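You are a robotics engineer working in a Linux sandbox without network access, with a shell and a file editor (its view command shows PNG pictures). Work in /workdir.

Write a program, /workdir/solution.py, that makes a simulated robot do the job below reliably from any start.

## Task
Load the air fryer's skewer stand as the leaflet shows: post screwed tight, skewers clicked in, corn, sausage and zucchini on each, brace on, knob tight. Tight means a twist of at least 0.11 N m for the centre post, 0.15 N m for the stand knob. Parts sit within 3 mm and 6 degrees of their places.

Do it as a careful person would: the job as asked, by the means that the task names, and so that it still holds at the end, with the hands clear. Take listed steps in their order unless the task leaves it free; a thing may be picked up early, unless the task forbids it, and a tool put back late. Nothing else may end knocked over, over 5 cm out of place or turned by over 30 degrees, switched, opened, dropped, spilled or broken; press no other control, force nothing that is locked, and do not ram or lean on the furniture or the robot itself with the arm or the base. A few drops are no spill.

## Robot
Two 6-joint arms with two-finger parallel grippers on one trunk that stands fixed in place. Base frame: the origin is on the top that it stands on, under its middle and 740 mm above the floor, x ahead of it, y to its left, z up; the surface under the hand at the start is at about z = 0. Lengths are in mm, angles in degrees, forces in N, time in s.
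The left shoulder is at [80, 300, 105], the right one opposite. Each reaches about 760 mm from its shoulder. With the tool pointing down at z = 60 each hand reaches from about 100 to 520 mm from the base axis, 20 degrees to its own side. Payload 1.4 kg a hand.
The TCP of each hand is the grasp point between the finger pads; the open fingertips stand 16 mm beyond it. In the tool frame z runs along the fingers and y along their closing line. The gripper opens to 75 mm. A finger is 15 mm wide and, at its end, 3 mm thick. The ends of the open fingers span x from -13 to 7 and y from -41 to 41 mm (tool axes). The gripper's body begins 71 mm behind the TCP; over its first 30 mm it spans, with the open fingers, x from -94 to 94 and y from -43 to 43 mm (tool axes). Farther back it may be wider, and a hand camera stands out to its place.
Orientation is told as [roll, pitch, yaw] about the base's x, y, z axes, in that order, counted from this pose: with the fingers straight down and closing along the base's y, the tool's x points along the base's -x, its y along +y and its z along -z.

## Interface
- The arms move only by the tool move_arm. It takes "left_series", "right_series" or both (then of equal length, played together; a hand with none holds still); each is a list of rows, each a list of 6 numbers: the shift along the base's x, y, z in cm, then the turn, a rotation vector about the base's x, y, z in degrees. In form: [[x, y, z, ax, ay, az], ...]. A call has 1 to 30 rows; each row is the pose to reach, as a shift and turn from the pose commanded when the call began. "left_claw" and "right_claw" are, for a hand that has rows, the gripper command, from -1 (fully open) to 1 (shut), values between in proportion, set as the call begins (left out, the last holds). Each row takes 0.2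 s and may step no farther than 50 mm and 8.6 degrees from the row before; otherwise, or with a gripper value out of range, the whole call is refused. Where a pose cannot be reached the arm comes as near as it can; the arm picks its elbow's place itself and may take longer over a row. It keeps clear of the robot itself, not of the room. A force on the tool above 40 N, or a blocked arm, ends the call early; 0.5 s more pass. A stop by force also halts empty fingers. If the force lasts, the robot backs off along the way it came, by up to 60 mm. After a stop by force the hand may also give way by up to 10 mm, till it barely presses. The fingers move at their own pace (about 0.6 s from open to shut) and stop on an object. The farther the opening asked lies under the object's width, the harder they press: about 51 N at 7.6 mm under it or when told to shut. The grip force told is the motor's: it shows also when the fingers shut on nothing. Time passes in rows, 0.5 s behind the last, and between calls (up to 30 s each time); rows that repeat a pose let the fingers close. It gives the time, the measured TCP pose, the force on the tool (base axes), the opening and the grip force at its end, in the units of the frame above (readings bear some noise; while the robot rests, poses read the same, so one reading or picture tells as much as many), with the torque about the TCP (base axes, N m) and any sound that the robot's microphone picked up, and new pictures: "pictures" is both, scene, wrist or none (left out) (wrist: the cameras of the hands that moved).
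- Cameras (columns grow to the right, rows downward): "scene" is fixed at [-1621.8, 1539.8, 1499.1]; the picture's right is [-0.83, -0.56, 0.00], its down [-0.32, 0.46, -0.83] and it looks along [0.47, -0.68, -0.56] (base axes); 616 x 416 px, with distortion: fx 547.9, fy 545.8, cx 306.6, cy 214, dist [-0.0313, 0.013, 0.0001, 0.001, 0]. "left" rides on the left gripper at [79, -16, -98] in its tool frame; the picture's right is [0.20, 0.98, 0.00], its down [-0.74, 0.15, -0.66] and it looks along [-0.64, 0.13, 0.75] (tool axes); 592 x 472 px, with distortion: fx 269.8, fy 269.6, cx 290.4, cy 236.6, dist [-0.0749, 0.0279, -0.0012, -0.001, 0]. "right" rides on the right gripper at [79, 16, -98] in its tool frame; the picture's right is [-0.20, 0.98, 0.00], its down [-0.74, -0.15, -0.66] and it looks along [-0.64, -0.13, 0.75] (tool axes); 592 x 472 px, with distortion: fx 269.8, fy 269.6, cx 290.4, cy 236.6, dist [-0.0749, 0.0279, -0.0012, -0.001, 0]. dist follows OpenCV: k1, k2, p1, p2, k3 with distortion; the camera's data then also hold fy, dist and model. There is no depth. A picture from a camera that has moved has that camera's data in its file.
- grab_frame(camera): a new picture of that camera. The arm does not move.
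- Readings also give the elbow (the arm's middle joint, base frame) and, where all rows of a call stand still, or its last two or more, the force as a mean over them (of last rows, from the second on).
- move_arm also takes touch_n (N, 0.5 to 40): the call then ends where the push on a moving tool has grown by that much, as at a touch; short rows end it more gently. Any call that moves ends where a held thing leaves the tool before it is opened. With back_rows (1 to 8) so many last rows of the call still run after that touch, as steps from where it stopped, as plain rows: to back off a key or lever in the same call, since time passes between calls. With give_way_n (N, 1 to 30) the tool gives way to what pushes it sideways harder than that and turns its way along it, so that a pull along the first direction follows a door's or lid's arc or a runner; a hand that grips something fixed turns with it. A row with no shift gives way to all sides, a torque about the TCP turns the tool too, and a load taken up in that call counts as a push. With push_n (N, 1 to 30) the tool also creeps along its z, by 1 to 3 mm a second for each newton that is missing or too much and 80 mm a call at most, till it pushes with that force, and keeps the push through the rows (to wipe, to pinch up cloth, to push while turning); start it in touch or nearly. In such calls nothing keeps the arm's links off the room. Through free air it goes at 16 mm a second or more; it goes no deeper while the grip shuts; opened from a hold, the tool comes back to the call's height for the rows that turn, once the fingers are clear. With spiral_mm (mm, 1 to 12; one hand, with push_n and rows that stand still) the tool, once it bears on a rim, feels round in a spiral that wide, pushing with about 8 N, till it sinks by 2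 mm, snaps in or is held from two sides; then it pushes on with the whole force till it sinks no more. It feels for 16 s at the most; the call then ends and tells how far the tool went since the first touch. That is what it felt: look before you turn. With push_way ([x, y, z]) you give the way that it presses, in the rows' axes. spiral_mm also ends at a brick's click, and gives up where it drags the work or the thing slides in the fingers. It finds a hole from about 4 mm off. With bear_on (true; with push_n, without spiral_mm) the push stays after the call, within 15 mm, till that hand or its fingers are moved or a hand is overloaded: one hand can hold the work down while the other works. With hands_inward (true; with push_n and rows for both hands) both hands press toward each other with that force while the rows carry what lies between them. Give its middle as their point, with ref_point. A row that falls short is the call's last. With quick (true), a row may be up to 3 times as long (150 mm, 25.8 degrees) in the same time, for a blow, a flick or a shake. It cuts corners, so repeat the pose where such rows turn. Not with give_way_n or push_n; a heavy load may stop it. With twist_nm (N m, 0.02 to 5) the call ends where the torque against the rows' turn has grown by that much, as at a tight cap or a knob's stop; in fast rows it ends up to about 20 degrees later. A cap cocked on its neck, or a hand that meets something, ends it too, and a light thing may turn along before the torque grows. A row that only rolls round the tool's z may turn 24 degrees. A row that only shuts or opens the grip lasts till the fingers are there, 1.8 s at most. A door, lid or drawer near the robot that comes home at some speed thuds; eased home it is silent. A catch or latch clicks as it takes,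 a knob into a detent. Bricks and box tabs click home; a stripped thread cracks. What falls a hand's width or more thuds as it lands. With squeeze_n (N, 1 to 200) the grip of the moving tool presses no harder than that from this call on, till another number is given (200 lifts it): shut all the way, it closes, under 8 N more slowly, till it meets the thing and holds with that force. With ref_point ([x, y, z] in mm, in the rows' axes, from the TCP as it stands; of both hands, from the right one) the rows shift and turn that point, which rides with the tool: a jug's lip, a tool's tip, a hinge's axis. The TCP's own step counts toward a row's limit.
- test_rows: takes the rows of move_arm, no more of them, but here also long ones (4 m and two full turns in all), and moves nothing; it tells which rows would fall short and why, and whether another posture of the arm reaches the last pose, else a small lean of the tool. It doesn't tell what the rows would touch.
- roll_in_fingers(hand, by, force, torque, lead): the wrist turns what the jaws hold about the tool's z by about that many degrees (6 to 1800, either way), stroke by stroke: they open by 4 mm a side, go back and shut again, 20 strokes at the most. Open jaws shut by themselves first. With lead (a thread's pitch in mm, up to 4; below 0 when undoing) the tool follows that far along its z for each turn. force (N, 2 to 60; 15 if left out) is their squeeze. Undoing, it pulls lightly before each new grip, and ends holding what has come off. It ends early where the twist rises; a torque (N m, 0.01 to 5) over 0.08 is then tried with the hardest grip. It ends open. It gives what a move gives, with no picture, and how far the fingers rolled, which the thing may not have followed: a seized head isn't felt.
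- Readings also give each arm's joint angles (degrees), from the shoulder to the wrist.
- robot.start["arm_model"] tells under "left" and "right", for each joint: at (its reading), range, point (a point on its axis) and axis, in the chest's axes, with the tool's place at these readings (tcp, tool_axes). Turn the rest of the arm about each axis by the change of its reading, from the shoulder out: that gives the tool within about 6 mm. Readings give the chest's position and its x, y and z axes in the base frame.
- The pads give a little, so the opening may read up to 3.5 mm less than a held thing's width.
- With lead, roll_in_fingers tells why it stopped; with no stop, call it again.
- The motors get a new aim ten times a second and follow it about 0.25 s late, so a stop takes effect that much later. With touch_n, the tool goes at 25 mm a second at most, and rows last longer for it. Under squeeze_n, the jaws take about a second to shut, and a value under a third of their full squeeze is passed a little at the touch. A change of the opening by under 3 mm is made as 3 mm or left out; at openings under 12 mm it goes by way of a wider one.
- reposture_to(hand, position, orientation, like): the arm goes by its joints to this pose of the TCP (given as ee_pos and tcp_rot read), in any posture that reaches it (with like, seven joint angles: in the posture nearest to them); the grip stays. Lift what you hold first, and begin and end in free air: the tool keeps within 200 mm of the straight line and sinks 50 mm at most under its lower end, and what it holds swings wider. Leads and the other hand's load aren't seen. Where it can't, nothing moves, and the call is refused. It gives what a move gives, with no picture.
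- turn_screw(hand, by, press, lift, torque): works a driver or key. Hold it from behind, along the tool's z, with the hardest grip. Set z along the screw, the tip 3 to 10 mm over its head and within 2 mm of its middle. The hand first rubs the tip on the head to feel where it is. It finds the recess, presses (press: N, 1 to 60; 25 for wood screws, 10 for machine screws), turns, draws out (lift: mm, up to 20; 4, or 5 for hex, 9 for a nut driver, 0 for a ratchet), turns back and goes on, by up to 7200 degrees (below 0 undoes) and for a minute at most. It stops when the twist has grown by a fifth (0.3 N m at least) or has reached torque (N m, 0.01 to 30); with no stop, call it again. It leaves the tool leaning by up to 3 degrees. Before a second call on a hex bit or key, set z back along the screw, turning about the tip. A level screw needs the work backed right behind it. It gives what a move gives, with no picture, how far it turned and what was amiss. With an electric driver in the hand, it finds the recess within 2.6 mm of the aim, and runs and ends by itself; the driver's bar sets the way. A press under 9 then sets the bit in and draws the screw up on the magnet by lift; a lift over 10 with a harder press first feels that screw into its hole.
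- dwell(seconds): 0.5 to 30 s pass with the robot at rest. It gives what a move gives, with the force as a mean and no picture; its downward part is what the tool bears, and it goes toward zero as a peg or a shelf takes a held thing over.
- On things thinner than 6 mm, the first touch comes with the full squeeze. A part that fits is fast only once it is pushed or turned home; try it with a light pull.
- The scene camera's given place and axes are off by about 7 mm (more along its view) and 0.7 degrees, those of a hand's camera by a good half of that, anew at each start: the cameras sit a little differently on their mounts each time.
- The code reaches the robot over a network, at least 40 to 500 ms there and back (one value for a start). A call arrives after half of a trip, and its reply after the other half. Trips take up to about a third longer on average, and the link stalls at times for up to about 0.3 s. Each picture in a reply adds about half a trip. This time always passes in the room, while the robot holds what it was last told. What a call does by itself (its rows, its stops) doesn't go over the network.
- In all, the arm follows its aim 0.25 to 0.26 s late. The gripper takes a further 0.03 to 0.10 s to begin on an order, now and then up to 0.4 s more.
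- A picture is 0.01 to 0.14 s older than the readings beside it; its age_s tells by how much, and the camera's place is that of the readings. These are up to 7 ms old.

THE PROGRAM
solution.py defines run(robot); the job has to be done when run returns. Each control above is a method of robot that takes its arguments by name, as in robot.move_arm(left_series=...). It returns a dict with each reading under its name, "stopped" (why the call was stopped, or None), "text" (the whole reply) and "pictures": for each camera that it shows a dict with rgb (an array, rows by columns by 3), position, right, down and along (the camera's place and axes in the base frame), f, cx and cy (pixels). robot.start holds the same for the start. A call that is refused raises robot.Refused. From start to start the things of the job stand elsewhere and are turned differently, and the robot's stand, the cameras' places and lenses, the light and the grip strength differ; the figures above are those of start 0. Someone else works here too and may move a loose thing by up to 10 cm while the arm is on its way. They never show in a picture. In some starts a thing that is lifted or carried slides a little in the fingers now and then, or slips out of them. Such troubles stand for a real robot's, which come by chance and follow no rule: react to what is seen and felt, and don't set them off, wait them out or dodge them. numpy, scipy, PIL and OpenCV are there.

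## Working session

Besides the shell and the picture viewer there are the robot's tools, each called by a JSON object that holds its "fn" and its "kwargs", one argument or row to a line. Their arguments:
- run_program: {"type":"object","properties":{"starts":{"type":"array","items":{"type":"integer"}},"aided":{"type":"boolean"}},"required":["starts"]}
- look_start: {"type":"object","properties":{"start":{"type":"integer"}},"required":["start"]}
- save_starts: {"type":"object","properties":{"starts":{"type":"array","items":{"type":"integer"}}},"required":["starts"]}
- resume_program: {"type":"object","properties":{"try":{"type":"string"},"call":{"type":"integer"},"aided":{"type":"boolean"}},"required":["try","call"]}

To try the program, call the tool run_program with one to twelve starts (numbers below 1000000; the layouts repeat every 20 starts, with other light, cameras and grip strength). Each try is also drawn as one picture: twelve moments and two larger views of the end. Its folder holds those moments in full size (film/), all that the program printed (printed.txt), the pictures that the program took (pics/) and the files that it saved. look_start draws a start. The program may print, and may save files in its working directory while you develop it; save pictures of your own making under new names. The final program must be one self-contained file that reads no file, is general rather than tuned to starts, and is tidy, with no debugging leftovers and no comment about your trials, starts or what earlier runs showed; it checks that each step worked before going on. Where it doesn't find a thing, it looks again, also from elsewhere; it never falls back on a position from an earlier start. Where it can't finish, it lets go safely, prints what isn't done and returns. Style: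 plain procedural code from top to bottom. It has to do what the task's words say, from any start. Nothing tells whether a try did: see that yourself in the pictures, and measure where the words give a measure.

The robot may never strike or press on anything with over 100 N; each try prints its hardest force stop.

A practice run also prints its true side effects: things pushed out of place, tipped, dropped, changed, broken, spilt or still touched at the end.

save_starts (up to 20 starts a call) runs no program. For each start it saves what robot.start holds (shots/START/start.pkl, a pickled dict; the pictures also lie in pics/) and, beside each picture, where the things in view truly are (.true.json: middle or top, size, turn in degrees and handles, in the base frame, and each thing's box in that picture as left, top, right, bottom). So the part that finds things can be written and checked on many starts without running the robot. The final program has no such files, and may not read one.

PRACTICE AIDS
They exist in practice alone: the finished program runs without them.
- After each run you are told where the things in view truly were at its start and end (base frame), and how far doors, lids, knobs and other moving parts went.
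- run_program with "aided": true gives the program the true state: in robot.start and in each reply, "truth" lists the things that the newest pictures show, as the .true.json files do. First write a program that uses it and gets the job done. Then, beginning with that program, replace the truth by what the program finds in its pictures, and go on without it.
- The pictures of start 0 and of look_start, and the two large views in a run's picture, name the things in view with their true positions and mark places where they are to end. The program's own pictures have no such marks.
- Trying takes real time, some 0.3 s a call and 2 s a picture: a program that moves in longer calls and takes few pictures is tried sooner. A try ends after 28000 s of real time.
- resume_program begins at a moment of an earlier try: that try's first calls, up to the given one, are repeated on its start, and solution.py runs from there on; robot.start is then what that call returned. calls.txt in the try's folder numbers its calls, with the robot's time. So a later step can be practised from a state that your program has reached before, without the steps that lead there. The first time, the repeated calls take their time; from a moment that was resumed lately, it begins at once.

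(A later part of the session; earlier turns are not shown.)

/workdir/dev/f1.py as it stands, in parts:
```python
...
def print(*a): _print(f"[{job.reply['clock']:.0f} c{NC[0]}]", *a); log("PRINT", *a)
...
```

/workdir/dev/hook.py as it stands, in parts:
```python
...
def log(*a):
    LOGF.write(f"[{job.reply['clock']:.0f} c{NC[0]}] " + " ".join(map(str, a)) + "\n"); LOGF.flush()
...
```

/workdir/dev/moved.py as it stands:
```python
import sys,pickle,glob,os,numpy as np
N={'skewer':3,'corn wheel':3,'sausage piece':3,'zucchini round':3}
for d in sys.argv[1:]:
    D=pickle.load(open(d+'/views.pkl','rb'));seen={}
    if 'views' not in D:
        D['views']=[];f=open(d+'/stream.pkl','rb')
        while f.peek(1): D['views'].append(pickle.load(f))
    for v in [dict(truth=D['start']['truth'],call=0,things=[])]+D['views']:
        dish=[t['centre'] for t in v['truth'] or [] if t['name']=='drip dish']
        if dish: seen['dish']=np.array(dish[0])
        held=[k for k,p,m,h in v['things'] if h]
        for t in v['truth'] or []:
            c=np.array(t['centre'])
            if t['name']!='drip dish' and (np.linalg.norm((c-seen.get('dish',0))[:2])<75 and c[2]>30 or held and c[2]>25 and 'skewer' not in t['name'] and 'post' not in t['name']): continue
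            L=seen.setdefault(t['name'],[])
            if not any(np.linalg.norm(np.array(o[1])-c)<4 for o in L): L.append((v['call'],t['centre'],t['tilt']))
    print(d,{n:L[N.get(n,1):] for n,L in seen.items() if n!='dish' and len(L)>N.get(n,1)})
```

{"fn": "run_program", "kwargs": {
  "starts": [100,101,102,103,105,108,110,112],
  "aided": true
}}

```text
start 100: the program ran to its end; ended at 2026 s after 781 calls; force stops 0; side effects: none; picture: runs/024_start100/film.png
truly, at the start (base frame, mm): drip dish middle [273.0, 49.0, 9.0], turned -93.0 degrees; corn wheel middle [208.0, -139.0, 19.0], turned -84.0 degrees; corn wheel middle [288.0, -381.0, 9.0], turned -127.0 degrees; corn wheel middle [390.0, -266.0, 18.0], turned -87.0 degrees; sausage piece middle [146.0, -352.0, 9.0], turned -112.0 degrees; sausage piece middle [277.0, -138.0, 19.0], turned 53.0 degrees; sausage piece middle [335.0, -192.0, 19.0], turned 80.0 degrees; zucchini round middle [205.0, -211.0, 19.0], turned -70.0 degrees; zucchini round middle [271.0, -248.0, 19.0], turned -86.0 degrees; zucchini round middle [374.0, -98.0, 19.0], turned 116.0 degrees; three-armed brace middle [243.0, 305.0, 16.0], turned -90.0 degrees; centre post middle [320.0, 209.0, 66.0], turned -90.0 degrees; skewer middle [320.0, 341.0, 61.0], turned -90.0 degrees; skewer middle [320.0, 297.0, 61.0], turned -90.0 degrees; skewer middle [320.0, 253.0, 61.0], turned -90.0 degrees; stand knob middle [235.0, 213.0, 19.0], turned 90.0 degrees
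truly, at the end (base frame, mm): drip dish middle [274.0, 49.0, 9.0], turned -93.0 degrees; corn wheel middle [251.0, 97.0, 39.0], turned -20.0 degrees; corn wheel middle [326.0, 47.0, 39.0], turned -101.0 degrees; corn wheel middle [246.0, 6.0, 39.0], turned 20.0 degrees; sausage piece middle [247.0, 6.0, 57.0], turned -88.0 degrees; sausage piece middle [250.0, 96.0, 57.0], turned 97.0 degrees; sausage piece middle [326.0, 47.0, 57.0], turned 96.0 degrees; zucchini round middle [250.0, 96.0, 75.0], turned -4.0 degrees; zucchini round middle [326.0, 47.0, 75.0], turned -60.0 degrees; zucchini round middle [247.0, 6.0, 75.0], turned -137.0 degrees; three-armed brace middle [267.0, 38.0, 96.0], turned 147.0 degrees; centre post middle [274.0, 49.0, 61.0], turned -44.0 degrees; skewer middle [326.0, 46.0, 56.0], turned -172.0 degrees; skewer middle [251.0, 95.0, 56.0], turned -64.0 degrees; skewer middle [246.0, 5.0, 56.0], turned 136.0 degrees; stand knob middle [274.0, 49.0, 111.0], turned 123.0 degrees
[2019 c778] The skewer stand is loaded.

start 101: the program ran to its end; ended at 1997 s after 784 calls; force stops 0; side effects: none; picture: runs/024_start101/film.png
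truly, at the start (base frame, mm): drip dish middle [269.0, 0.0, 9.0], turned -91.0 degrees; corn wheel middle [208.0, -189.0, 19.0], turned -84.0 degrees; corn wheel middle [268.0, -431.0, 9.0], turned -130.0 degrees; corn wheel middle [307.0, -328.0, 19.0], turned 81.0 degrees; sausage piece middle [176.0, -340.0, 19.0], turned -172.0 degrees; sausage piece middle [277.0, -188.0, 19.0], turned 53.0 degrees; sausage piece middle [396.0, -286.0, 15.0], turned 83.0 degrees; zucchini round middle [205.0, -261.0, 19.0], turned -70.0 degrees; zucchini round middle [336.0, -414.0, 9.0], turned -11.0 degrees; zucchini round middle [355.0, -140.0, 18.0], turned -2.0 degrees; three-armed brace middle [246.0, 372.0, 9.0], turned 87.0 degrees; centre post middle [320.0, 159.0, 66.0], turned -90.0 degrees; skewer middle [320.0, 291.0, 61.0], turned -90.0 degrees; skewer middle [320.0, 247.0, 61.0], turned -90.0 degrees; stand knob middle [370.0, 127.0, 15.0], turned -96.0 degrees; vegetable board middle [275.0, -260.0, 5.0], turned -90.0 degrees
truly, at the end (base frame, mm): drip dish middle [270.0, 0.0, 9.0], turned -92.0 degrees; corn wheel middle [321.0, -2.0, 39.0], turned -93.0 degrees; corn wheel middle [245.0, 47.0, 39.0], turned -151.0 degrees; sausage piece middle [245.0, 47.0, 57.0], turned -5.0 degrees; sausage piece middle [323.0, -2.0, 57.0], turned 90.0 degrees; zucchini round middle [322.0, -2.0, 75.0], turned -42.0 degrees; zucchini round middle [245.0, 45.0, 75.0], turned 117.0 degrees; zucchini round middle [243.0, -43.0, 75.0], turned 6.0 degrees; three-armed brace middle [264.0, 12.0, 96.0], turned 28.0 degrees; centre post middle [270.0, 0.0, 61.0], turned -60.0 degrees; skewer middle [322.0, -2.0, 56.0], turned -170.0 degrees; skewer middle [243.0, -44.0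, 56.0], turned 138.0 degrees; skewer middle [245.0, 46.0, 56.0], turned 47.0 degrees; stand knob middle [270.0, 0.0, 111.0], turned -70.0 degrees; vegetable board middle [275.0, -260.0, 5.0], turned -90.0 degrees; skewer board middle [270.0, 225.0, 12.0], turned -90.0 degrees
[1988 c781] The skewer stand is loaded.

start 102: the program ran to its end; ended at 2515 s after 1027 calls; force stops 0; side effects: none; picture: runs/024_start102/film.png
truly, at the start (base frame, mm): drip dish middle [298.0, -79.0, 9.0], turned -95.0 degrees; corn wheel middle [258.0, -239.0, 19.0], turned -84.0 degrees; corn wheel middle [364.0, -455.0, 9.0], turned -43.0 degrees; corn wheel middle [332.0, -381.0, 19.0], turned 82.0 degrees; sausage piece middle [261.0, -456.0, 9.0], turned 22.0 degrees; sausage piece middle [346.0, -231.0, 19.0], turned 65.0 degrees; sausage piece middle [320.0, -314.0, 19.0], turned -111.0 degrees; zucchini round middle [443.0, -453.0, 9.0], turned -93.0 degrees; zucchini round middle [427.0, -228.0, 19.0], turned 57.0 degrees; three-armed brace middle [272.0, 248.0, 16.0], turned -126.0 degrees; centre post middle [370.0, 109.0, 66.0], turned -90.0 degrees; skewer middle [370.0, 241.0, 61.0], turned -90.0 degrees; skewer middle [370.0, 197.0, 61.0], turned -90.0 degrees; skewer middle [370.0, 153.0, 61.0], turned -90.0 degrees; stand knob middle [415.0, 72.0, 15.0], turned 109.0 degrees; vegetable board middle [325.0, -310.0, 5.0], turned -90.0 degrees
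truly, at the end (base frame, mm): drip dish middle [298.0, -80.0, 9.0], turned -95.0 degrees; corn wheel middle [258.0, -239.0, 19.0], turned -84.0 degrees; corn wheel middle [364.0, -455.0, 9.0], turned -43.0 degrees; corn wheel middle [332.0, -381.0, 19.0], turned 82.0 degrees; sausage piece middle [261.0, -456.0, 9.0], turned 22.0 degrees; sausage piece middle [320.0, -314.0, 19.0], turned -111.0 degrees; zucchini round middle [443.0, -453.0, 9.0], turned -93.0 degrees; zucchini round middle [427.0, -228.0, 19.0], turned 57.0 degrees; three-armed brace middle [271.0, 248.0, 16.0], turned -126.0 degrees; skewer middle [276.0, -32.0, 56.0], turned -148.0 degrees; stand knob middle [415.0, 72.0, 15.0], turned 110.0 degrees; vegetable board middle [325.0, -310.0, 5.0], turned -90.0 degrees; skewer board middle [320.0, 175.0, 12.0], turned -90.0 degrees
[712 c292] skewer: the skewer is not home
[900 c367] skewer: no hand can get to the skewer
[1067 c436] skewer: no hand can get to the skewer
[1461 c597] skewer: no hand can get to the skewer
[1627 c665] skewer: no hand can get to the skewer
[1791 c732] skewer: no hand can get to the skewer
[1969 c801] skewer: no hand can get to the skewer
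[2128 c868] skewer: the skewer is not where it was
[2336 c953] skewer: the hand does not get down beside the skewer
[2506 c1023] skewer: the skewer is not where it was
[2506 c1023] Stopped: the skewer could not be mounted. Not mounted: skewer, corn, corn, corn, sausage, sausage, sausage, zucchini, zucchini, zucchini, brace, knob.

start 103: the program ran to its end; ended at 1993 s after 795 calls; force stops 0; side effects: none; picture: runs/024_start103/film.png
truly, at the start (base frame, mm): drip dish middle [302.0, 19.0, 9.0], turned -92.0 degrees; corn wheel middle [162.0, -75.0, 9.0], turned 138.0 degrees; corn wheel middle [330.0, -217.0, 19.0], turned 35.0 degrees; sausage piece middle [272.0, -298.0, 19.0], turned -31.0 degrees; sausage piece middle [327.0, -138.0, 19.0], turned 53.0 degrees; sausage piece middle [395.0, -277.0, 19.0], turned -177.0 degrees; zucchini round middle [255.0, -211.0, 19.0], turned -70.0 degrees; zucchini round middle [385.0, -382.0, 9.0], turned 147.0 degrees; zucchini round middle [394.0, -139.0, 19.0], turned 172.0 degrees; three-armed brace middle [293.0, 305.0, 16.0], turned -90.0 degrees; centre post middle [370.0, 209.0, 66.0], turned -90.0 degrees; skewer middle [370.0, 341.0, 61.0], turned -90.0 degrees; skewer middle [370.0, 297.0, 61.0], turned -90.0 degrees; skewer middle [370.0, 253.0, 61.0], turned -90.0 degrees; stand knob middle [424.0, 206.0, 15.0], turned 35.0 degrees; skewer board middle [320.0, 275.0, 12.0], turned -90.0 degrees
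truly, at the end (base frame, mm): drip dish middle [302.0, 19.0, 9.0], turned -93.0 degrees; corn wheel middle [279.0, 66.0, 39.0], turned 177.0 degrees; corn wheel middle [355.0, 17.0, 39.0], turned 23.0 degrees; sausage piece middle [279.0, 66.0, 57.0], turned 80.0 degrees; sausage piece middle [355.0, 18.0, 57.0], turned -166.0 degrees; zucchini round middle [279.0, 66.0, 75.0], turned 9.0 degrees; zucchini round middle [354.0, 16.0, 75.0], turned -166.0 degrees; zucchini round middle [275.0, -24.0, 75.0], turned -170.0 degrees; three-armed brace middle [316.0, 19.0, 96.0], turned -93.0 degrees; centre post middle [302.0, 19.0, 61.0], turned -62.0 degrees; skewer middle [354.0, 17.0, 56.0], turned -170.0 degrees; skewer middle [274.0, -25.0, 56.0], turned 128.0 degrees; skewer middle [278.0, 65.0, 56.0], turned 18.0 degrees; stand knob middle [302.0, 19.0, 111.0], turned -11.0 degrees; skewer board middle [320.0, 275.0, 12.0], turned -90.0 degrees; vegetable board middle [325.0, -210.0, 5.0], turned -90.0 degrees
[1985 c792] The skewer stand is loaded.

start 105: the program ran to its end; ended at 1729 s after 666 calls; force stops 0; side effects: sk zucchini1 is still touched; picture: runs/024_start105/film.png
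truly, at the start (base frame, mm): drip dish middle [307.0, 81.0, 9.0], turned -87.0 degrees; corn wheel middle [323.0, -159.0, 19.0], turned -132.0 degrees; corn wheel middle [420.0, -165.0, 19.0], turned 40.0 degrees; sausage piece middle [439.0, -308.0, 9.0], turned -54.0 degrees; zucchini round middle [309.0, -288.0, 15.0], turned 178.0 degrees; zucchini round middle [420.0, -60.0, 19.0], turned -140.0 degrees; three-armed brace middle [250.0, 416.0, 18.0], turned 173.0 degrees; centre post middle [370.0, 259.0, 66.0], turned -90.0 degrees; skewer middle [370.0, 391.0, 61.0], turned -90.0 degrees; skewer middle [370.0, 347.0, 61.0], turned -90.0 degrees; skewer middle [370.0, 303.0, 61.0], turned -90.0 degrees; stand knob middle [377.0, 213.0, 15.0], turned 17.0 degrees; skewer board middle [320.0, 325.0, 12.0], turned -90.0 degrees; vegetable board middle [325.0, -160.0, 5.0], turned -90.0 degrees; skewer stand leaflet middle [573.0, 99.0, 133.0], turned -92.0 degrees; basil plant middle [625.0, -511.0, 125.0], turned -90.0 degrees
truly, at the end (base frame, mm): drip dish middle [308.0, 81.0, 9.0], turned -87.0 degrees; corn wheel middle [279.0, 126.0, 39.0], turned -43.0 degrees; corn wheel middle [359.0, 85.0, 39.0], turned -129.0 degrees; corn wheel middle [284.0, 35.0, 39.0], turned 4.0 degrees; sausage piece middle [285.0, 35.0, 57.0], turned 75.0 degrees; sausage piece middle [360.0, 85.0, 57.0], turned 45.0 degrees; sausage piece middle [280.0, 126.0, 57.0], turned 9.0 degrees; zucchini round middle [361.0, 84.0, 75.0], turned -75.0 degrees; zucchini round middle [283.0, 33.0, 137.0], turned -83.0 degrees; zucchini round middle [280.0, 125.0, 75.0], turned -69.0 degrees; three-armed brace middle [250.0, 416.0, 18.0], turned 173.0 degrees; centre post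 middle [308.0, 81.0, 61.0], turned -46.0 degrees; skewer middle [360.0, 84.0, 56.0], turned -175.0 degrees; skewer middle [279.0, 125.0, 56.0], turned -66.0 degrees; skewer middle [284.0, 35.0, 56.0], turned 134.0 degrees; stand knob middle [377.0, 213.0, 15.0], turned 17.0 degrees
[1215 c461] sausage: the sausage is not where it was
EXC ~~~~^^^^^^^^^^^
  File "solution.py", line 453, in settle
    play(arm, sweep(arm, commanded(arm), goal, 10) + fading(goal))
              ~~~~~^^^^^^^^^^^^^^^^^^^^^^^^^^^^^^^
  File "solution.py", line 412, in sweep
    postures = [start + (end - start) * k / count for k in range(count + 1)]
                         ~~~~^~~~~~~
TypeError: unsupported operand type(s) for -: 'NoneType' and 'float'

start 108: the program ran to its end; ended at 1798 s after 758 calls; force stops 0; side effects: none; picture: runs/024_start108/film.png
truly, at the start (base frame, mm): drip dish middle [295.0, -15.0, 9.0], turned -79.0 degrees; corn wheel middle [258.0, -189.0, 19.0], turned -84.0 degrees; corn wheel middle [340.0, -410.0, 9.0], turned 11.0 degrees; corn wheel middle [316.0, -260.0, 19.0], turned 83.0 degrees; sausage piece middle [327.0, -188.0, 19.0], turned 53.0 degrees; sausage piece middle [388.0, -248.0, 19.0], turned 10.0 degrees; zucchini round middle [255.0, -261.0, 19.0], turned -70.0 degrees; zucchini round middle [327.0, -331.0, 19.0], turned 113.0 degrees; zucchini round middle [394.0, -189.0, 19.0], turned 172.0 degrees; three-armed brace middle [262.0, 296.0, 16.0], turned -6.0 degrees; centre post middle [370.0, 159.0, 66.0], turned -90.0 degrees; skewer middle [370.0, 291.0, 61.0], turned -90.0 degrees; skewer middle [370.0, 247.0, 61.0], turned -90.0 degrees; skewer middle [370.0, 203.0, 61.0], turned -90.0 degrees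; vegetable board middle [325.0, -260.0, 5.0], turned -90.0 degrees; skewer board middle [320.0, 225.0, 12.0], turned -90.0 degrees
truly, at the end (base frame, mm): drip dish middle [297.0, -15.0, 9.0], turned -79.0 degrees; corn wheel middle [280.0, -64.0, 39.0], turned -55.0 degrees; corn wheel middle [263.0, 24.0, 39.0], turned -169.0 degrees; corn wheel middle [349.0, -5.0, 39.0], turned 112.0 degrees; sausage piece middle [262.0, 23.0, 57.0], turned 20.0 degrees; sausage piece middle [347.0, -6.0, 57.0], turned 65.0 degrees; sausage piece middle [280.0, -64.0, 57.0], turned 20.0 degrees; zucchini round middle [263.0, 25.0, 75.0], turned 18.0 degrees; zucchini round middle [348.0, -5.0, 75.0], turned 162.0 degrees; zucchini round middle [280.0, -63.0, 75.0], turned -168.0 degrees; three-armed brace middle [310.0, -12.0, 96.0], turned -79.0 degrees; centre post middle [297.0, -15.0, 61.0], turned -69.0 degrees; skewer middle [348.0, -6.0, 56.0], turned -158.0 degrees; skewer middle [263.0, 24.0, 56.0], turned -92.0 degrees; skewer middle [279.0, -64.0, 56.0], turned 150.0 degrees; stand knob middle [297.0, -15.0, 111.0], turned 122.0 degrees
[1790 c755] The skewer stand is loaded.

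start 110: the program ran to its end; ended at 1962 s after 885 calls; force stops 0; side effects: none; picture: runs/024_start110/film.png
truly, at the start (base frame, mm): drip dish middle [262.0, 31.0, 9.0], turned -88.0 degrees; corn wheel middle [208.0, -139.0, 19.0], turned -84.0 degrees; corn wheel middle [320.0, -371.0, 9.0], turned 61.0 degrees; corn wheel middle [376.0, -185.0, 19.0], turned -100.0 degrees; sausage piece middle [305.0, -201.0, 19.0], turned 22.0 degrees; zucchini round middle [205.0, -211.0, 19.0], turned -70.0 degrees; zucchini round middle [277.0, -281.0, 19.0], turned 113.0 degrees; zucchini round middle [349.0, -107.0, 19.0], turned -172.0 degrees; three-armed brace middle [230.0, 327.0, 16.0], turned -156.0 degrees; centre post middle [330.0, 212.0, 66.0], turned -90.0 degrees; skewer middle [329.0, 344.0, 61.0], turned -90.0 degrees; skewer middle [330.0, 300.0, 61.0], turned -90.0 degrees; skewer middle [330.0, 256.0, 61.0], turned -90.0 degrees; stand knob middle [245.0, 216.0, 19.0], turned 90.0 degrees; skewer board middle [280.0, 278.0, 12.0], turned -90.0 degrees; vegetable board middle [275.0, -210.0, 5.0], turned -90.0 degrees
truly, at the end (base frame, mm): drip dish middle [262.0, 31.0, 9.0], turned -88.0 degrees; corn wheel middle [238.0, -14.0, 39.0], turned -163.0 degrees; corn wheel middle [313.0, 33.0, 39.0], turned 120.0 degrees; corn wheel middle [236.0, 76.0, 39.0], turned -17.0 degrees; sausage piece middle [314.0, 33.0, 57.0], turned 54.0 degrees; sausage piece middle [234.0, 76.0, 57.0], turned 82.0 degrees; zucchini round middle [236.0, 75.0, 75.0], turned 17.0 degrees; zucchini round middle [315.0, 33.0, 75.0], turned 154.0 degrees; zucchini round middle [237.0, -15.0, 75.0], turned -90.0 degrees; three-armed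 brace middle [275.0, 32.0, 96.0], turned -88.0 degrees; centre post middle [262.0, 31.0, 61.0], turned -67.0 degrees; skewer middle [237.0, -15.0, 56.0], turned 141.0 degrees; skewer middle [235.0, 75.0, 56.0], turned 3.0 degrees; skewer middle [314.0, 32.0, 56.0], turned -96.0 degrees; stand knob middle [262.0, 31.0, 111.0], turned 98.0 degrees; skewer board middle [279.0, 278.0, 12.0], turned -90.0 degrees
[843 c375] corn: the corn is not where it was
[1955 c882] The skewer stand is loaded.

start 112: the program ran to its end; ended at 2008 s after 785 calls; force stops 0; side effects: none; picture: runs/024_start112/film.png
truly, at the start (base frame, mm): drip dish middle [320.0, 54.0, 9.0], turned -93.0 degrees; corn wheel middle [428.0, -346.0, 14.0], turned 12.0 degrees; corn wheel middle [296.0, -287.0, 19.0], turned -176.0 degrees; sausage piece middle [327.0, -138.0, 19.0], turned 53.0 degrees; sausage piece middle [393.0, -211.0, 19.0], turned -93.0 degrees; zucchini round middle [313.0, -371.0, 9.0], turned 133.0 degrees; zucchini round middle [418.0, -90.0, 17.0], turned -106.0 degrees; three-armed brace middle [274.0, 356.0, 16.0], turned -167.0 degrees; centre post middle [370.0, 209.0, 66.0], turned -90.0 degrees; skewer middle [370.0, 341.0, 61.0], turned -90.0 degrees; skewer middle [370.0, 297.0, 61.0], turned -90.0 degrees; skewer middle [370.0, 253.0, 61.0], turned -90.0 degrees; skewer board middle [320.0, 275.0, 12.0], turned -90.0 degrees; vegetable board middle [325.0, -210.0, 5.0], turned -90.0 degrees; skewer stand leaflet middle [563.0, 111.0, 133.0], turned -88.0 degrees; divider board middle [405.0, 305.0, -224.0], turned -90.0 degrees
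truly, at the end (base frame, mm): drip dish middle [320.0, 55.0, 9.0], turned -93.0 degrees; corn wheel middle [292.0, 10.0, 39.0], turned -159.0 degrees; corn wheel middle [373.0, 52.0, 39.0], turned 97.0 degrees; corn wheel middle [298.0, 101.0, 39.0], turned -139.0 degrees; sausage piece middle [291.0, 12.0, 57.0], turned -35.0 degrees; sausage piece middle [296.0, 102.0, 57.0], turned 100.0 degrees; sausage piece middle [373.0, 51.0, 57.0], turned -67.0 degrees; zucchini round middle [372.0, 52.0, 75.0], turned -53.0 degrees; zucchini round middle [297.0, 102.0, 75.0], turned -151.0 degrees; zucchini round middle [292.0, 11.0, 75.0], turned -87.0 degrees; three-armed brace middle [313.0, 44.0, 96.0], turned 147.0 degrees; centre post middle [320.0, 55.0, 61.0], turned -53.0 degrees; skewer middle [292.0, 11.0, 56.0], turned 148.0 degrees; skewer middle [296.0, 101.0, 56.0], turned 26.0 degrees; stand knob middle [320.0, 55.0, 111.0], turned 141.0 degrees; skewer board middle [320.0, 275.0, 12.0], turned -90.0 degrees
[2000 c782] The skewer stand is loaded.
```

```bash
cd /workdir; cat > dev/L <<'E'
#!/bin/bash
# L rundir from to : condensed log
awk -v a=${2:-0} -v b=${3:-99999} '{c=$2; gsub(/[c\]]/,"",c); if (c+0>=a && c+0<=b) print}' /workdir/runs/$1/log.txt | grep -v -E "found|not allowed|CHECK|stand dish|SURVEY|turn False|more |real " | sed -E 's/dq \[[^]]*\] //; s/T \[[^]]*\]//; s/  +/ /g' | cut -c1-${4:-150}
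E
chmod +x dev/L; dev/L 024_start102 240 300; grep "SURVEY skewer" runs/024_start102/log.txt | cut -c1-150 | head -12; python3 dev/moved.py runs/024* | cut -c1-300; grep -h real runs/024_start100/log.txt | tail -2
```

```text
[595 c242] plan left skewer 12.4 tilt 20 of 180
[595 c243] seen skewer 0.67 0.54 [382.1 231.45 13.37] lean 0.2 h -0.0 | true [381. 231. 61.] z 13.0 tilt 0 yaw -90.0
[604 c247] gripped F [0.6, 0.1, 0.7] w 2.7 g 51.3
[620 c254] held skewer 0.61 [351.9 -91.59 36.83] lean 1.0 h 63.3 | true [353. -93. 84.] z 36.0 tilt 1 yaw -26.0
[620 c254] offset [ 1.76 -1.2 27.82 1.31 -0.13 0.12] change [ 6.35 -1.38 11.46 0.39 -1.26 -0.01]
[632 c259] held skewer 0.59 [348.67 -90.53 19.92] lean 0.3 h 63.6 | true [349. -94. 70.] z 22.0 tilt 0 yaw -26.0
[632 c259] offset [ 0.53 2.72 11.04 -0.03 -0. 0.3 ] change [-3.76 -1. -2.86 0.1 0.02 0.29]
[644 c264] held skewer 0.51 [350.16 -92.01 25.51] lean 0.3 h 63.3 | true [351. -95. 75.] z 27.0 tilt 0 yaw -26.0
[644 c264] offset [ 0.34 0.27 16.77 0.04 -0.09 0.15] change [ 0.42 -0.33 1.72 0.14 -0.02 0.11]
[663 c269] enter [-1.54 -2.16 8.16 -1.38 0.29 0.06] F [2.4, -1.5, 2.8] w 2.7 g 50.6
[665 c272] held skewer 0.54 [347.96 -90.26 19.36] lean 0.5 h 63.6 | true [349. -96. 71.] z 23.0 tilt 1 yaw -27.0
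[665 c272] offset [-0.22 3.99 10.1 -0.1 -0.23 0.27] change [-5.48 -0.3 -3.25 0.29 0.14 0.18]
[677 c277] held skewer 0.61 [352.29 -90.69 22.2 ] lean 0.2 h 63.4 | true [354. -97. 74.] z 26.0 tilt 0 yaw -27.0
[677 c277] offset [ 1.95 -0.83 13.34 0.09 -0.09 0.1 ] change [ 0.6 -1.68 -1.99 0.13 -0.08 0.06]
[693 c281] enter [-0.48 -1.78 6. -0.59 0.26 0.15] F [1.4, -2.9, 0.3] w 2.7 g 50.9
[694 c282] push 6 [ 0.27 -1.13 4.93 -0.28 0.23 0.08] F [0.6, -2.1, 4.7] w 2.7 g 50.7
[696 c283] push 11 [ 0.52 -0.67 4.08 -0.07 0.17 -0.09] F [1.1, -1.2, 12.5] w 2.7 g 50.9
[698 c284] push 16 [-0.54 0.54 3.28 0.29 -0.04 -0.01] F [-0.1, 0.8, 13.6] w 2.7 g 51.1
[699 c285] push 20 [-0.27 1.24 2.62 0.22 -0.15 0.03] F [-3.6, 4.6, 17.5] w 2.7 g 51.1
[701 c286] push 24 [ 0.16 2.02 1.91 0.31 -0.14 -0.17] F [-2.7, 3.4, 21.6] w 2.7 g 50.7
[703 c287] push 28 [ 2.09 4.31 -3.42 1. -0.47 0.07] F [-0.8, 1.3, 25.0] w 2.7 g 50.8
[705 c288] push 32 [ 3.62 4.65 -5.26 0.88 -0.41 -0.06] F [-2.9, 3.3, 28.6] w 2.7 g 51.2
[712 c292] inspect skewer 0.35 0.04 5.92 [349.67 -92.93 14.21] lean 0.1 h -6.7 | true [353. -99. 66.] z 18.0 tilt 0 yaw -28.0
[712 c292] PRINT skewer: the skewer is not home
[187 c91]   SURVEY skewer 0.5 [382. 232.  13.] lean 0 | true [380. 231.  61.] z 13.0 tilt 0 yaw -90.0
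[187 c91]   SURVEY skewer 0.5 [381. 188.  13.] lean 0 | true [378. 187.  61.] z 13.0 tilt 0 yaw -90.0
[187 c91]   SURVEY skewer 0.5 [378. 143.  13.] lean 0 | true [377. 143.  61.] z 13.0 tilt 0 yaw -90.0
[187 c91]   SURVEY skewer board 0.0 [328.69 167.18   0.04] lean 0 
[267 c125]   SURVEY skewer 0.51 [383. 232.  13.] lean 0 | true [381. 231.  61.] z 13.0 tilt 0 yaw -90.0
[267 c125]   SURVEY skewer 0.5 [381. 188.  13.] lean 0 | true [379. 187.  61.] z 13.0 tilt 0 yaw -90.0
[267 c125]   SURVEY skewer 0.5 [379. 144.  13.] lean 0 | true [378. 143.  61.] z 13.0 tilt 0 yaw -90.0
[267 c125]   SURVEY skewer board 0.0 [329.9  167.39   0.07] lean 0 
[872 c362]   SURVEY skewer board 0.0 [329.9  167.39   0.07] lean 0 
[872 c362]   SURVEY skewer 0.31 [349.87 -93.64  20.92] lean 0 | true [353. -97.  66.] z 18.0 tilt 0 yaw -28.0
[872 c362]   SURVEY skewer 0.5 [379. 143.  13.] lean 0 | true [378. 145.  61.] z 13.0 tilt 0 yaw -90.0
[872 c362]   SURVEY skewer 0.47 [382. 187.  13.] lean 0 | true [380. 188.  61.] z 13.0 tilt 0 yaw -90.0
runs/024_start100 {}
runs/024_start101 {}
runs/024_start102 {'skewer': [(516, [384.0, -137.0, 22.0], 80)]}
runs/024_start103 {}
runs/024_start105 {'sausage piece': [(461, [490.0, -275.0, 9.0], 0)]}
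runs/024_start108 {}
runs/024_start110 {'corn wheel': [(375, [347.0, -179.0, 19.0], 0)]}
runs/024_start112 {}
[1649 c653] real 1947 mem 392
[2026 c781] real 2952
```

```bash
cd /workdir; dev/L 024_start105 455 480;  dev/L 024_start105 640 680; tail -22 runs/024_start105/log.txt | head -18 | cut -c1-120; dev/L 024_start110 365 380
```

```text
[1200 c455] inspect sausage 0.61 0.47 2.74 [356.55 83.76 51.2 ] lean 0.6 h 4.0 | true [359. 85. 57.] z 48.0 tilt 0 yaw 45.0
[1215 c460] plan right sausage 10.4 tilt 20 of 103
[1215 c461] seen sausage 0.29 0.15 [ 427.37 -295.89 -0.16] lean 0.1 h 0.0 | true [ 493. -273. 9.] z 0.0 tilt 0 yaw -65.0
[1215 c461] PRINT sausage: the sausage is not where it was
[1247 c473] inspect sausage 0.23 0.16 -4.04 [275.1 124.27 44.96] lean 0.4 h 3.7 | true [359. 85. 57.] z 48.0 tilt 0 yaw 45.0
[1659 c640] held zucchini 0.71 [275.64 125.07 109.02] lean 0.9 h 73.9 | true [274. 125. 116.] z 107.0 tilt 1 yaw -67.0
[1659 c640] offset [ 0.31 2.34 41.88 0.32 0.38 0.21] change [ 0.05 -2.22 -1.2 0.37 -0.37 0.09]
[1677 c644] enter [-0.05 -0.95 26.93 0.05 0.57 -0.5 ] F [-0.4, 0.0, -0.1] w 37.6 g 5.4
[1682 c646] down [ 0.44 -0.92 0.33 0. -0.32 -0.48] F [1.2, 1.7, 3.1] w 37.6 g 5.0
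[1687 c649] inspect zucchini 0.4 0.44 -1.01 [279.06 124.02 65.13] lean 0.4 h 4.0 | true [276. 124. 75.] z 66.0 tilt 0 yaw -69.0
[1702 c654] plan right zucchini 8.8 tilt 10 of 144
[1702 c655] seen zucchini 0.57 0.58 [ 313.2 -287.21 6.53] lean 19.8 h 0.9 | true [ 311. -289. 15.] z 0.0 tilt 20 yaw 178.0
[1714 c659] gripped F [-0.7, -1.1, 1.2] w 37.6 g 4.7
[1728 c666] held zucchini 0.68 [282.59 33.62 128.68] lean 6.8 h 93.5 | true [281. 32. 137.] z 125.0 tilt 6 yaw -83.0
[1728 c666] offset [-1.31 1.5 61.26 -3.36 -6.72 -0.32] change [-0.53 -0.53 18.71 0.47 7.5 -0.39]
[1728 c666] Traceback (most recent call last):
    mount(kind, seat)
    ~~~~~^^^^^^^^^^^^
  File "solution.py", line 1832, in mount
    checkpoint(f"{NC[0]:04d}_mount_{kind}"); log("real", round(time.time() - T0), "mem", mem()); _mount(kind, seat)
                                                                                                 ~~~~~~^^^^^^^^^^^^
  File "solution.py", line 1607, in mount
    aimed = enter(arm, line_up(arm, seat))
  File "solution.py", line 1490, in enter
    aim(arm, beside)
    ~~~^^^^^^^^^^^^^
  File "solution.py", line 1469, in aim
    settle(arm, goal)
    ~~~~~~^^^^^^^^^^^
  File "solution.py", line 453, in settle
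    play(arm, sweep(arm, commanded(arm), goal, 10) + fading(goal))
              ~~~~~^^^^^^^^^^^^^^^^^^^^^^^^^^^^^^^
  File "solution.py", line 412, in sweep
    postures = [start + (end - start) * k / count for k in range(count + 1)]
[824 c366] down [ 0.35 -0.97 0.2 -0.39 -0.51 0.25] F [-0.9, -0.8, -0.8] w 41.8 g 4.2
[830 c369] inspect corn 0.64 0.47 0.45 [314.24 35.32 31.08] lean 0.1 h 1.7 | true [312. 36. 39.] z 30.0 tilt 0 yaw 121.0
[843 c374] plan right corn 13.1 tilt 20 of 263
[843 c375] seen corn 0.45 0.21 [ 386.16 -187.73 33.36] lean 96.3 h 168.7 | true [ 346. -176. 19.] z 10.0 tilt 0 yaw -99.0
[843 c375] PRINT corn: the corn is not where it was
```

```bash
cd /workdir/runs/024_start102; grep -E "stand dish" log.txt | sed -n '5,16p' | cut -c1-150; python3 - <<'E'
import cv2,numpy as np
a=[cv2.resize(cv2.imread(f),(450,450),interpolation=cv2.INTER_AREA) for f in ['s0258_own_stand.jpg','s0258_held.jpg','s0259_side_stand.jpg','s0259_held.jpg','s0276_held.jpg','s0277_held.jpg']]
cv2.imwrite('/tmp/m.png',np.vstack([np.hstack([a[0],a[1],a[4]]),np.hstack([a[2],a[3],a[5]])]))
E
```

```text
[368 c155] own stand dish 0.94 [299.78 -86.22   0.83] lean 0.1 h -6.7 | true [298. -87.   9.] z 0.0 tilt 0 yaw -95.0
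[368 c156] side stand dish 0.86 [297.7  -87.72   0.94] lean 0.1 h -6.5 | true [298. -87.   9.] z 0.0 tilt 0 yaw -95.0
[620 c253] own stand dish 0.69 [298.62 -86.5    0.67] lean 0.4 h -6.8 | true [298. -88.   9.] z 0.0 tilt 0 yaw -95.0
[620 c254] side stand dish 0.84 [296.3  -87.77   1.1 ] lean 0.2 h -7.0 | true [298. -88.   9.] z 0.0 tilt 0 yaw -95.0
[632 c258] own stand dish 0.68 [299.32 -86.15   0.64] lean 0.3 h -6.7 | true [298. -88.   9.] z 0.0 tilt 0 yaw -95.0
[632 c259] side stand dish 0.84 [296.24 -88.09   0.81] lean 0.2 h -7.0 | true [298. -88.   9.] z 0.0 tilt 0 yaw -95.0
[644 c263] own stand dish 0.65 [298.76 -86.27   0.45] lean 0.3 h -6.8 | true [298. -88.   9.] z 0.0 tilt 0 yaw -95.0
[644 c264] side stand dish 0.81 [296.46 -87.9    0.91] lean 0.2 h -7.1 | true [298. -88.   9.] z 0.0 tilt 0 yaw -95.0
[665 c271] own stand dish 0.68 [300.08 -85.88   0.98] lean 0.4 h -6.6 | true [298. -88.   9.] z 0.0 tilt 0 yaw -95.0
[665 c272] side stand dish 0.82 [296.7  -87.98   0.52] lean 0.2 h -7.1 | true [298. -88.   9.] z 0.0 tilt 0 yaw -95.0
[677 c276] own stand dish 0.71 [299.11 -85.95   0.67] lean 0.2 h -6.7 | true [298. -88.   9.] z 0.0 tilt 0 yaw -95.0
[677 c277] side stand dish 0.84 [296.74 -88.15   0.43] lean 0.2 h -7.1 | true [298. -88.   9.] z 0.0 tilt 0 yaw -95.0
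```

View /tmp/m.png

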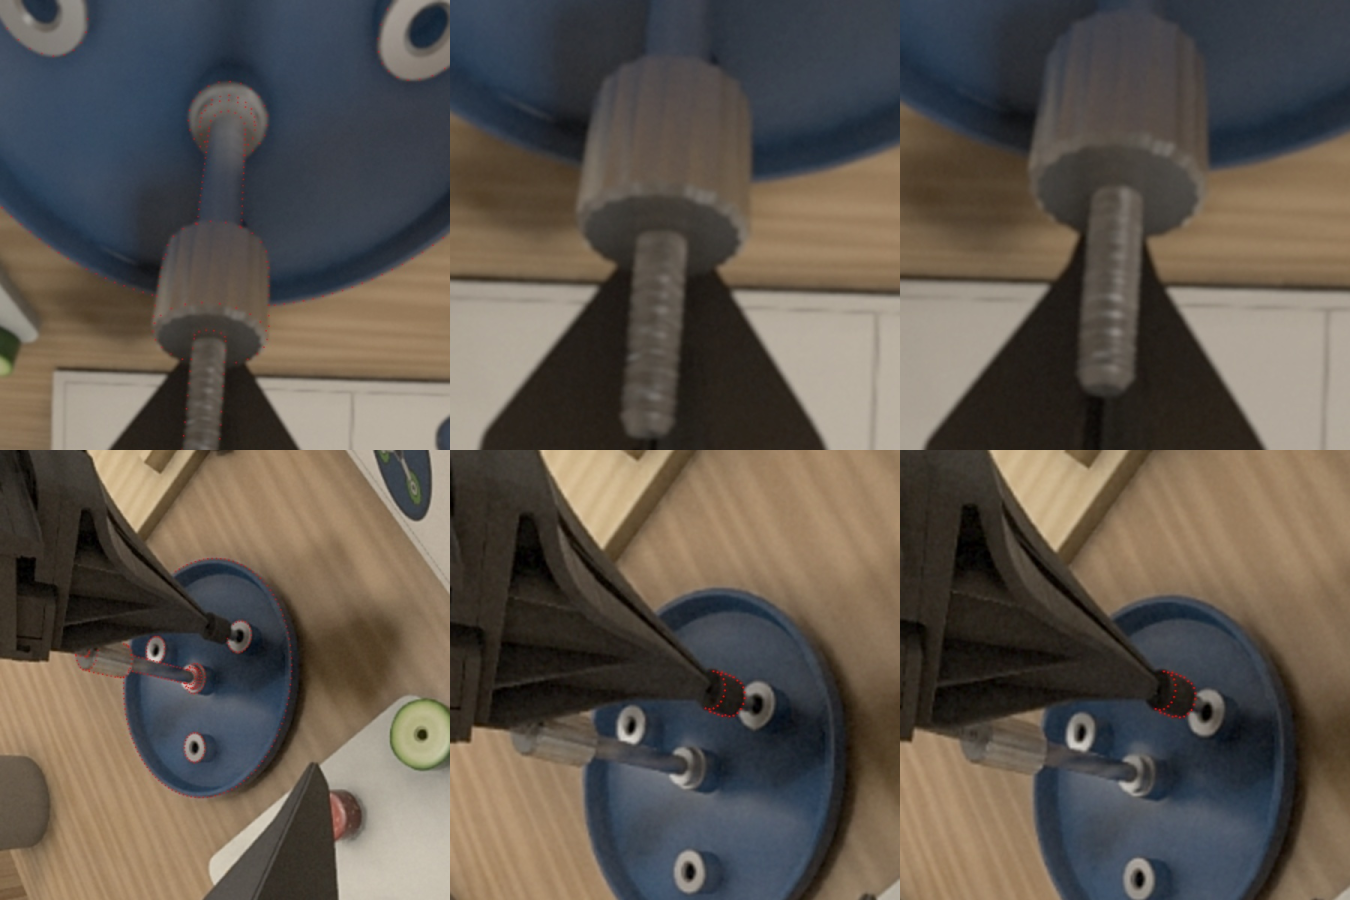

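```bash
cd /workdir; cat > dev/stat.py <<'E'
import sys,re,glob,collections,numpy as np
S=collections.defaultdict(list)
for d in sys.argv[1:]:
    for l in open(d+'/log.txt'):
        p=l.split()
        if len(p)<5: continue
        tag=d[-3:]+p[1][:-1]
        if p[2] in('seen','inspect'): S[p[2],p[3],'share'].append((float(p[4]),tag));S[p[2],p[3],'score'].append((float(p[5]),tag))
        if p[2]=='held': S['held',p[3],'share'].append((float(p[4]),tag))
        if p[3]=='stand': S[p[2],'stand','share'].append((float(p[5]),tag))
        if p[2]=='plan': S['plan',p[4],''].append((float(p[5]),tag))
for k in sorted(S):
    v=sorted(S[k]);print(*k,len(v),'med',v[len(v)//2][0],' '.join(f'{a}@{b}' for a,b in v[:4]))
E
python3 dev/stat.py runs/024* runs/021_start109 runs/021_start111 runs/021_start104; for d in runs/024*; do echo $d $(grep -c " enter " $d/log.txt) $(grep -c " held " $d/log.txt); done
```

```text
held brace share 18 med 0.56 0.5@100c635 0.5@110c731 0.53@108c615 0.54@110c741
held corn share 54 med 0.63 0.45@108c369 0.46@108c364 0.5@110c492 0.51@110c360
held knob share 19 med 0.63 0.48@109c684 0.52@101c668 0.52@109c687 0.53@101c677
held post share 24 med 0.64 0.55@108c141 0.57@110c138 0.58@110c146 0.6@108c146
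held sausage share 56 med 0.66 0.47@110c609 0.51@100c439 0.53@108c427 0.54@108c498
held skewer share 77 med 0.62 0.47@102c565 0.51@102c264 0.51@110c253 0.53@108c266
held zucchini share 55 med 0.68 0.5@100c540 0.52@111c513 0.55@101c566 0.58@111c518
inspect brace score 8 med 0.46 0.37@112c667 0.4@110c750 0.42@101c644 0.43@100c653
inspect brace share 8 med 0.52 0.44@103c667 0.44@112c667 0.45@100c653 0.45@110c750
inspect corn score 28 med 0.5 0.07@110c387 0.43@100c384 0.44@112c351 0.45@100c352
inspect corn share 28 med 0.68 0.12@110c387 0.59@100c352 0.6@100c416 0.6@112c351
inspect knob score 8 med 0.43 0.4@100c778 0.4@103c792 0.42@108c755 0.42@110c882
inspect knob share 8 med 0.6 0.54@101c781 0.55@103c792 0.57@109c776 0.58@108c755
inspect post score 11 med 0.32 0.26@110c232 0.27@104c207 0.27@105c214 0.28@112c219
inspect post share 11 med 0.62 0.57@109c206 0.58@110c232 0.62@100c223 0.62@102c239
inspect sausage score 29 med 0.41 0.16@105c473 0.27@108c505 0.32@112c477 0.33@108c474
inspect sausage share 29 med 0.6 0.23@105c473 0.44@110c622 0.46@111c464 0.49@108c505
inspect skewer score 42 med 0.4 -0.14@102c673 -0.12@102c606 -0.04@102c965 0.0@102c742
inspect skewer share 42 med 0.71 0.29@102c742 0.35@102c292 0.36@102c809 0.36@102c965
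inspect zucchini score 26 med 0.46 0.35@100c585 0.35@112c603 0.37@103c606 0.39@108c596
inspect zucchini share 26 med 0.54 0.4@105c649 0.46@103c606 0.46@112c603 0.48@108c596
own stand share 303 med 0.7 0.49@109c686 0.5@101c672 0.5@109c683 0.51@103c684
plan brace  8 med 12.7 10.5@100c623 11.1@110c718 11.2@109c636 11.9@112c641
plan corn  28 med 13.5 8.1@105c327 9.6@105c356 11.0@111c378 11.8@100c390
plan knob  9 med 10.3 4.1@103c672 6.5@101c649 7.0@109c671 8.4@109c667
plan post  11 med 14.7 13.9@102c131 14.6@100c132 14.6@105c123 14.7@101c127
plan sausage  28 med 10.6 7.4@101c492 7.4@110c594 8.5@109c456 8.7@112c511
plan skewer  40 med 14.1 -2.5@102c1022 -2.3@102c948 0.8@102c586 1.0@102c867
plan zucchini  27 med 10.9 8.8@105c654 9.3@105c623 9.6@109c607 9.9@101c585
seen brace score 8 med 0.59 0.47@110c719 0.52@100c624 0.52@109c637 0.57@112c642
seen brace share 8 med 0.58 0.55@108c603 0.55@110c719 0.56@112c642 0.57@109c637
seen corn score 28 med 0.53 0.21@110c375 0.41@103c392 0.44@112c389 0.45@112c357
seen corn share 28 med 0.68 0.45@110c375 0.53@101c328 0.59@100c327 0.63@105c328
seen knob score 9 med 0.55 0.37@101c650 0.38@103c673 0.41@109c672 0.45@109c668
seen knob share 9 med 0.71 0.62@101c650 0.65@109c668 0.65@109c672 0.66@103c673
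seen post score 11 med 0.38 0.33@112c126 0.35@105c124 0.36@104c127 0.36@110c127
seen post share 11 med 0.63 0.51@109c128 0.53@100c133 0.57@102c132 0.6@108c130
seen sausage score 28 med 0.47 0.15@105c461 0.38@108c480 0.4@105c556 0.42@103c454
seen sausage share 28 med 0.53 0.29@105c461 0.41@100c454 0.43@103c518 0.43@110c538
seen skewer score 40 med 0.5 0.3@102c1023 0.3@102c868 0.31@102c587 0.36@102c940
seen skewer share 40 med 0.63 0.21@102c1023 0.23@102c868 0.42@102c940 0.44@102c587
seen zucchini score 27 med 0.57 0.44@112c609 0.52@100c591 0.52@112c572 0.53@105c587
seen zucchini share 27 med 0.57 0.47@105c587 0.47@108c542 0.48@108c572 0.49@100c591
side stand share 303 med 0.8 0.62@108c647 0.63@110c768 0.64@100c671 0.64@108c652
runs/024_start100 15 31
runs/024_start101 15 32
runs/024_start102 7 14
runs/024_start103 19 37
runs/024_start105 13 29
runs/024_start108 15 30
runs/024_start110 15 33
runs/024_start112 15 31
```

```bash
cd /workdir; dev/L 024_start103 | grep -E "plan|enter" | cut -c1-90 | awk 'NR>0' | grep -B1 -A1 -E "enter" | uniq | head -50 | grep -v "^--" | cut -c1-70 | paste - - | column -t -s$'\t' | cut -c1-150; dev/L 024_start102 126 240 130; grep -c "turn " runs/024*/log.txt
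```

```text
[312 c131] plan left post 13.9 tilt 20 of 72
[312 c132] seen post 0.57 0.39 [377.07 97.98 13.83] lean 0.2 h 0.0 | true [376. 99. 66.] z 13.0 tilt 0 yaw -90.0
[325 c137] gripped F [-1.5, 1.4, 0.0] w 21.1 g 50.6
[337 c144] held post 0.64 [295.78 -85.23 39.36] lean 2.0 h 42.9 | true [297. -86. 91.] z 38.0 tilt 0 yaw -47.0
[337 c144] offset [-0.99 3.04 31.18 1.72 1.17 -0.2 ] change [ 5.15 -0.74 15.46 -0.22 -2.08 -0.11]
[349 c149] held post 0.7 [296.96 -86.17 22.13] lean 0.4 h 43.0 | true [296. -87. 74.] z 20.0 tilt 1 yaw -47.0
[349 c149] offset [-0.66 1.72 13.44 -0.14 -0.11 -0.16] change [-2.49 -0.26 -0.72 -0.03 0.17 -0.16]
[365 c153] enter [ 0.05 -1.99 10.63 -0.86 0.1 0.14] F [2.0, -4.2, 2.8] w 20.9 g 51.0
[368 c156] held post 0.67 [298.51 -88.22 23.87] lean 0.1 h 43.3 | true [297. -89. 75.] z 22.0 tilt 1 yaw -47.0
[368 c156] offset [-2.29 -0.64 15.04 0.06 0.07 -0.06] change [-0.41 2.26 0.21 -0.05 -0.09 -0.04]
[384 c160] enter [ 0.81 -1.24 5.67 -0.75 -0.32 0.33] F [0.1, -0.7, -0.2] w 20.9 g 51.2
[390 c162] strokes 30.0 -110.0
[555 c213] !! move_arm stopped in row 12 (left hand): the torque grew by the amount asked; the commanded pose is now the measured 
[555 c213] turn True 1367 -0.12 [ -0.81 -2.08 1.65 -0.82 -0.13 -35.59] F [0.2, -1.2, 0.6] w 20.7 g 50.8
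[572 c226] !! move_arm stopped in row 2 (left hand): the torque grew by the amount asked; the commanded pose is now the measured o
[572 c226] turn True 1446 -0.17 [ 0.8 0.41 1.53 -0.05 0.03 29.26] F [-2.9, 4.7, -0.1] w 21.1 g 50.9
[585 c239] inspect post 0.62 0.46 -0.49 [300.21 -85.97 7.58] lean 0.2 h -6.8 | true [298. -88. 61.] z 8.0 tilt 0 yaw -47.0
runs/024_start100/log.txt:29
runs/024_start101/log.txt:28
runs/024_start102/log.txt:12
runs/024_start103/log.txt:27
runs/024_start105/log.txt:11
runs/024_start108/log.txt:28
runs/024_start110/log.txt:27
runs/024_start112/log.txt:26bash: column: command not found
```

```bash
cd /workdir; for d in runs/024*; do awk -v d=$d '/ plan /{k=$5} / enter /{print d,$2,k,$0}' $d/log.txt; done | sed -E 's/runs.024_start//; s/\[[0-9]+ c[0-9]+\] enter//; s/ dq.*//' | python3 -c "
import sys,re,numpy as np,collections
E=dict(post=10,skewer=10,corn=74,sausage=56,zucchini=38,brace=24,knob=12);S=collections.defaultdict(list)
for l in sys.stdin:
    p=l.split();v=[float(x) for x in re.findall(r'-?\d+\.?\d*',l[l.index(' [')+1:])]
    if v[2]>E[p[2]]-3.2: print('miss',l.strip())
    else: S[p[2]].append(v[:3])
for k,v in S.items(): v=np.array(v);print(k,len(v),v.mean(0).round(1),v.std(0).round(1),(v[:,2].max()-E[k]).round(1))
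"; dev/L 024_start103 660 730 140
```

```text
miss 102 c153] post  [ 0.05 -1.99 10.63 -0.86  0.1   0.14]
miss 102 c269] skewer  [-1.54 -2.16  8.16 -1.38  0.29  0.06]
miss 102 c526] skewer  [-1.63 -3.75 10.63 -1.03  0.43  0.1 ]
miss 103 c250] skewer  [ 2.3   2.05 10.73  0.98 -0.66  0.18]
miss 103 c257] skewer  [ 1.85  2.21  9.37  0.74 -0.83  0.33]
miss 103 c264] skewer  [ 0.41  3.53  9.35  0.62 -0.45  0.15]
miss 103 c276] skewer  [-0.97  2.41  9.32  0.51 -0.53  0.23]
miss 105 c306] skewer  [-0.22  1.93  9.68  0.76  0.19  0.25]
post 8 [ 0.4 -0.7  5.5] [0.5 0.4 0.4] -3.7
skewer 24 [-0.2 -0.2  2.9] [0.7 0.6 1.6] -3.6
corn 21 [-0.1 -0.1 66.5] [0.6 0.6 1. ] -5.1
sausage 21 [ 0.3  0.1 48.7] [0.7 0.6 1.5] -5.0
zucchini 20 [ 0.3 -0.1 30.4] [0.7 0.6 1.5] -5.1
brace 6 [-0.1 -0.1 16.9] [0.4 0.4 0.7] -6.1
knob 6 [-0.2 -0.3  5.4] [0.4 0.7 0.5] -5.6
[1601 c660] held brace 0.59 [290.86 19.63 119.26] lean 0.9 h -1.7 | true [303. 18. 124.] z 116.0 tilt 1 yaw -92.0
[1601 c660] offset [-1.72 -0.76 28.24 0.71 0.44 0.66] change [-1.65 1.05 -0.48 0.81 -0.43 0.53]
[1610 c662] enter [ 0.59 -0.09 17.62 -0.01 -0.33 0.29] F [2.0, -2.5, 0.7] w 27.0 g 59.1
[1615 c664] down [ 0.35 -0.26 -0.06 -0.32 -0.41 -0.07] F [-1.1, -0.7, 0.9] w 27.0 g 59.1
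[1618 c667] inspect brace 0.44 0.55 1.68 [291.75 19.43 92.03] lean 0.2 h -2.5 | true [305. 18. 96.] z 90.0 tilt 0 yaw -93.0
[1628 c672] plan left knob 4.1 tilt 50 of 18
[1628 c673] seen knob 0.66 0.38 [410.65 212.02 5.71] lean 29.0 h -0.3 | true [412. 208. 15.] z -3.0 tilt 29 yaw 35.0
[1641 c678] gripped F [0.1, 0.2, 0.2] w 27.8 g 58.9
[1652 c685] held knob 0.6 [289.85 23.91 136.89] lean 2.3 h -22.9 | true [291. 24. 143.] z 134.0 tilt 1 yaw 10.0
[1652 c685] offset [-2.66 3.73 31.65 0.14 2.13 -0.88] change [ 9.78 -3.74 11.23 -0.6 -2.13 -0.67]
[1661 c689] held knob 0.63 [292.35 18.27 121.2 ] lean 3.5 h -22.1 | true [290. 18. 128.] z 119.0 tilt 1 yaw 10.0
[1661 c689] offset [-0.18 -2.31 16.85 -0.39 -3.58 -0.59] change [-1.08 2.16 0.69 -0.7 3.58 -0.1 ]
[1672 c694] held knob 0.64 [293.73 20.7 121.6 ] lean 0.6 h -21.4 | true [292. 21. 129.] z 119.0 tilt 2 yaw 11.0
[1672 c694] offset [ 0.23 1.26 17.47 0.39 -0.6 0.27] change [ 0.35 -1.13 0.23 0.46 0.6 -0.11]
[1688 c698] enter [-0.02 0.4 5.66 0.03 -0.09 0.03] F [-1.1, 0.7, 1.7] w 27.8 g 59.2
[1692 c700] strokes 50.0 -100.0
```

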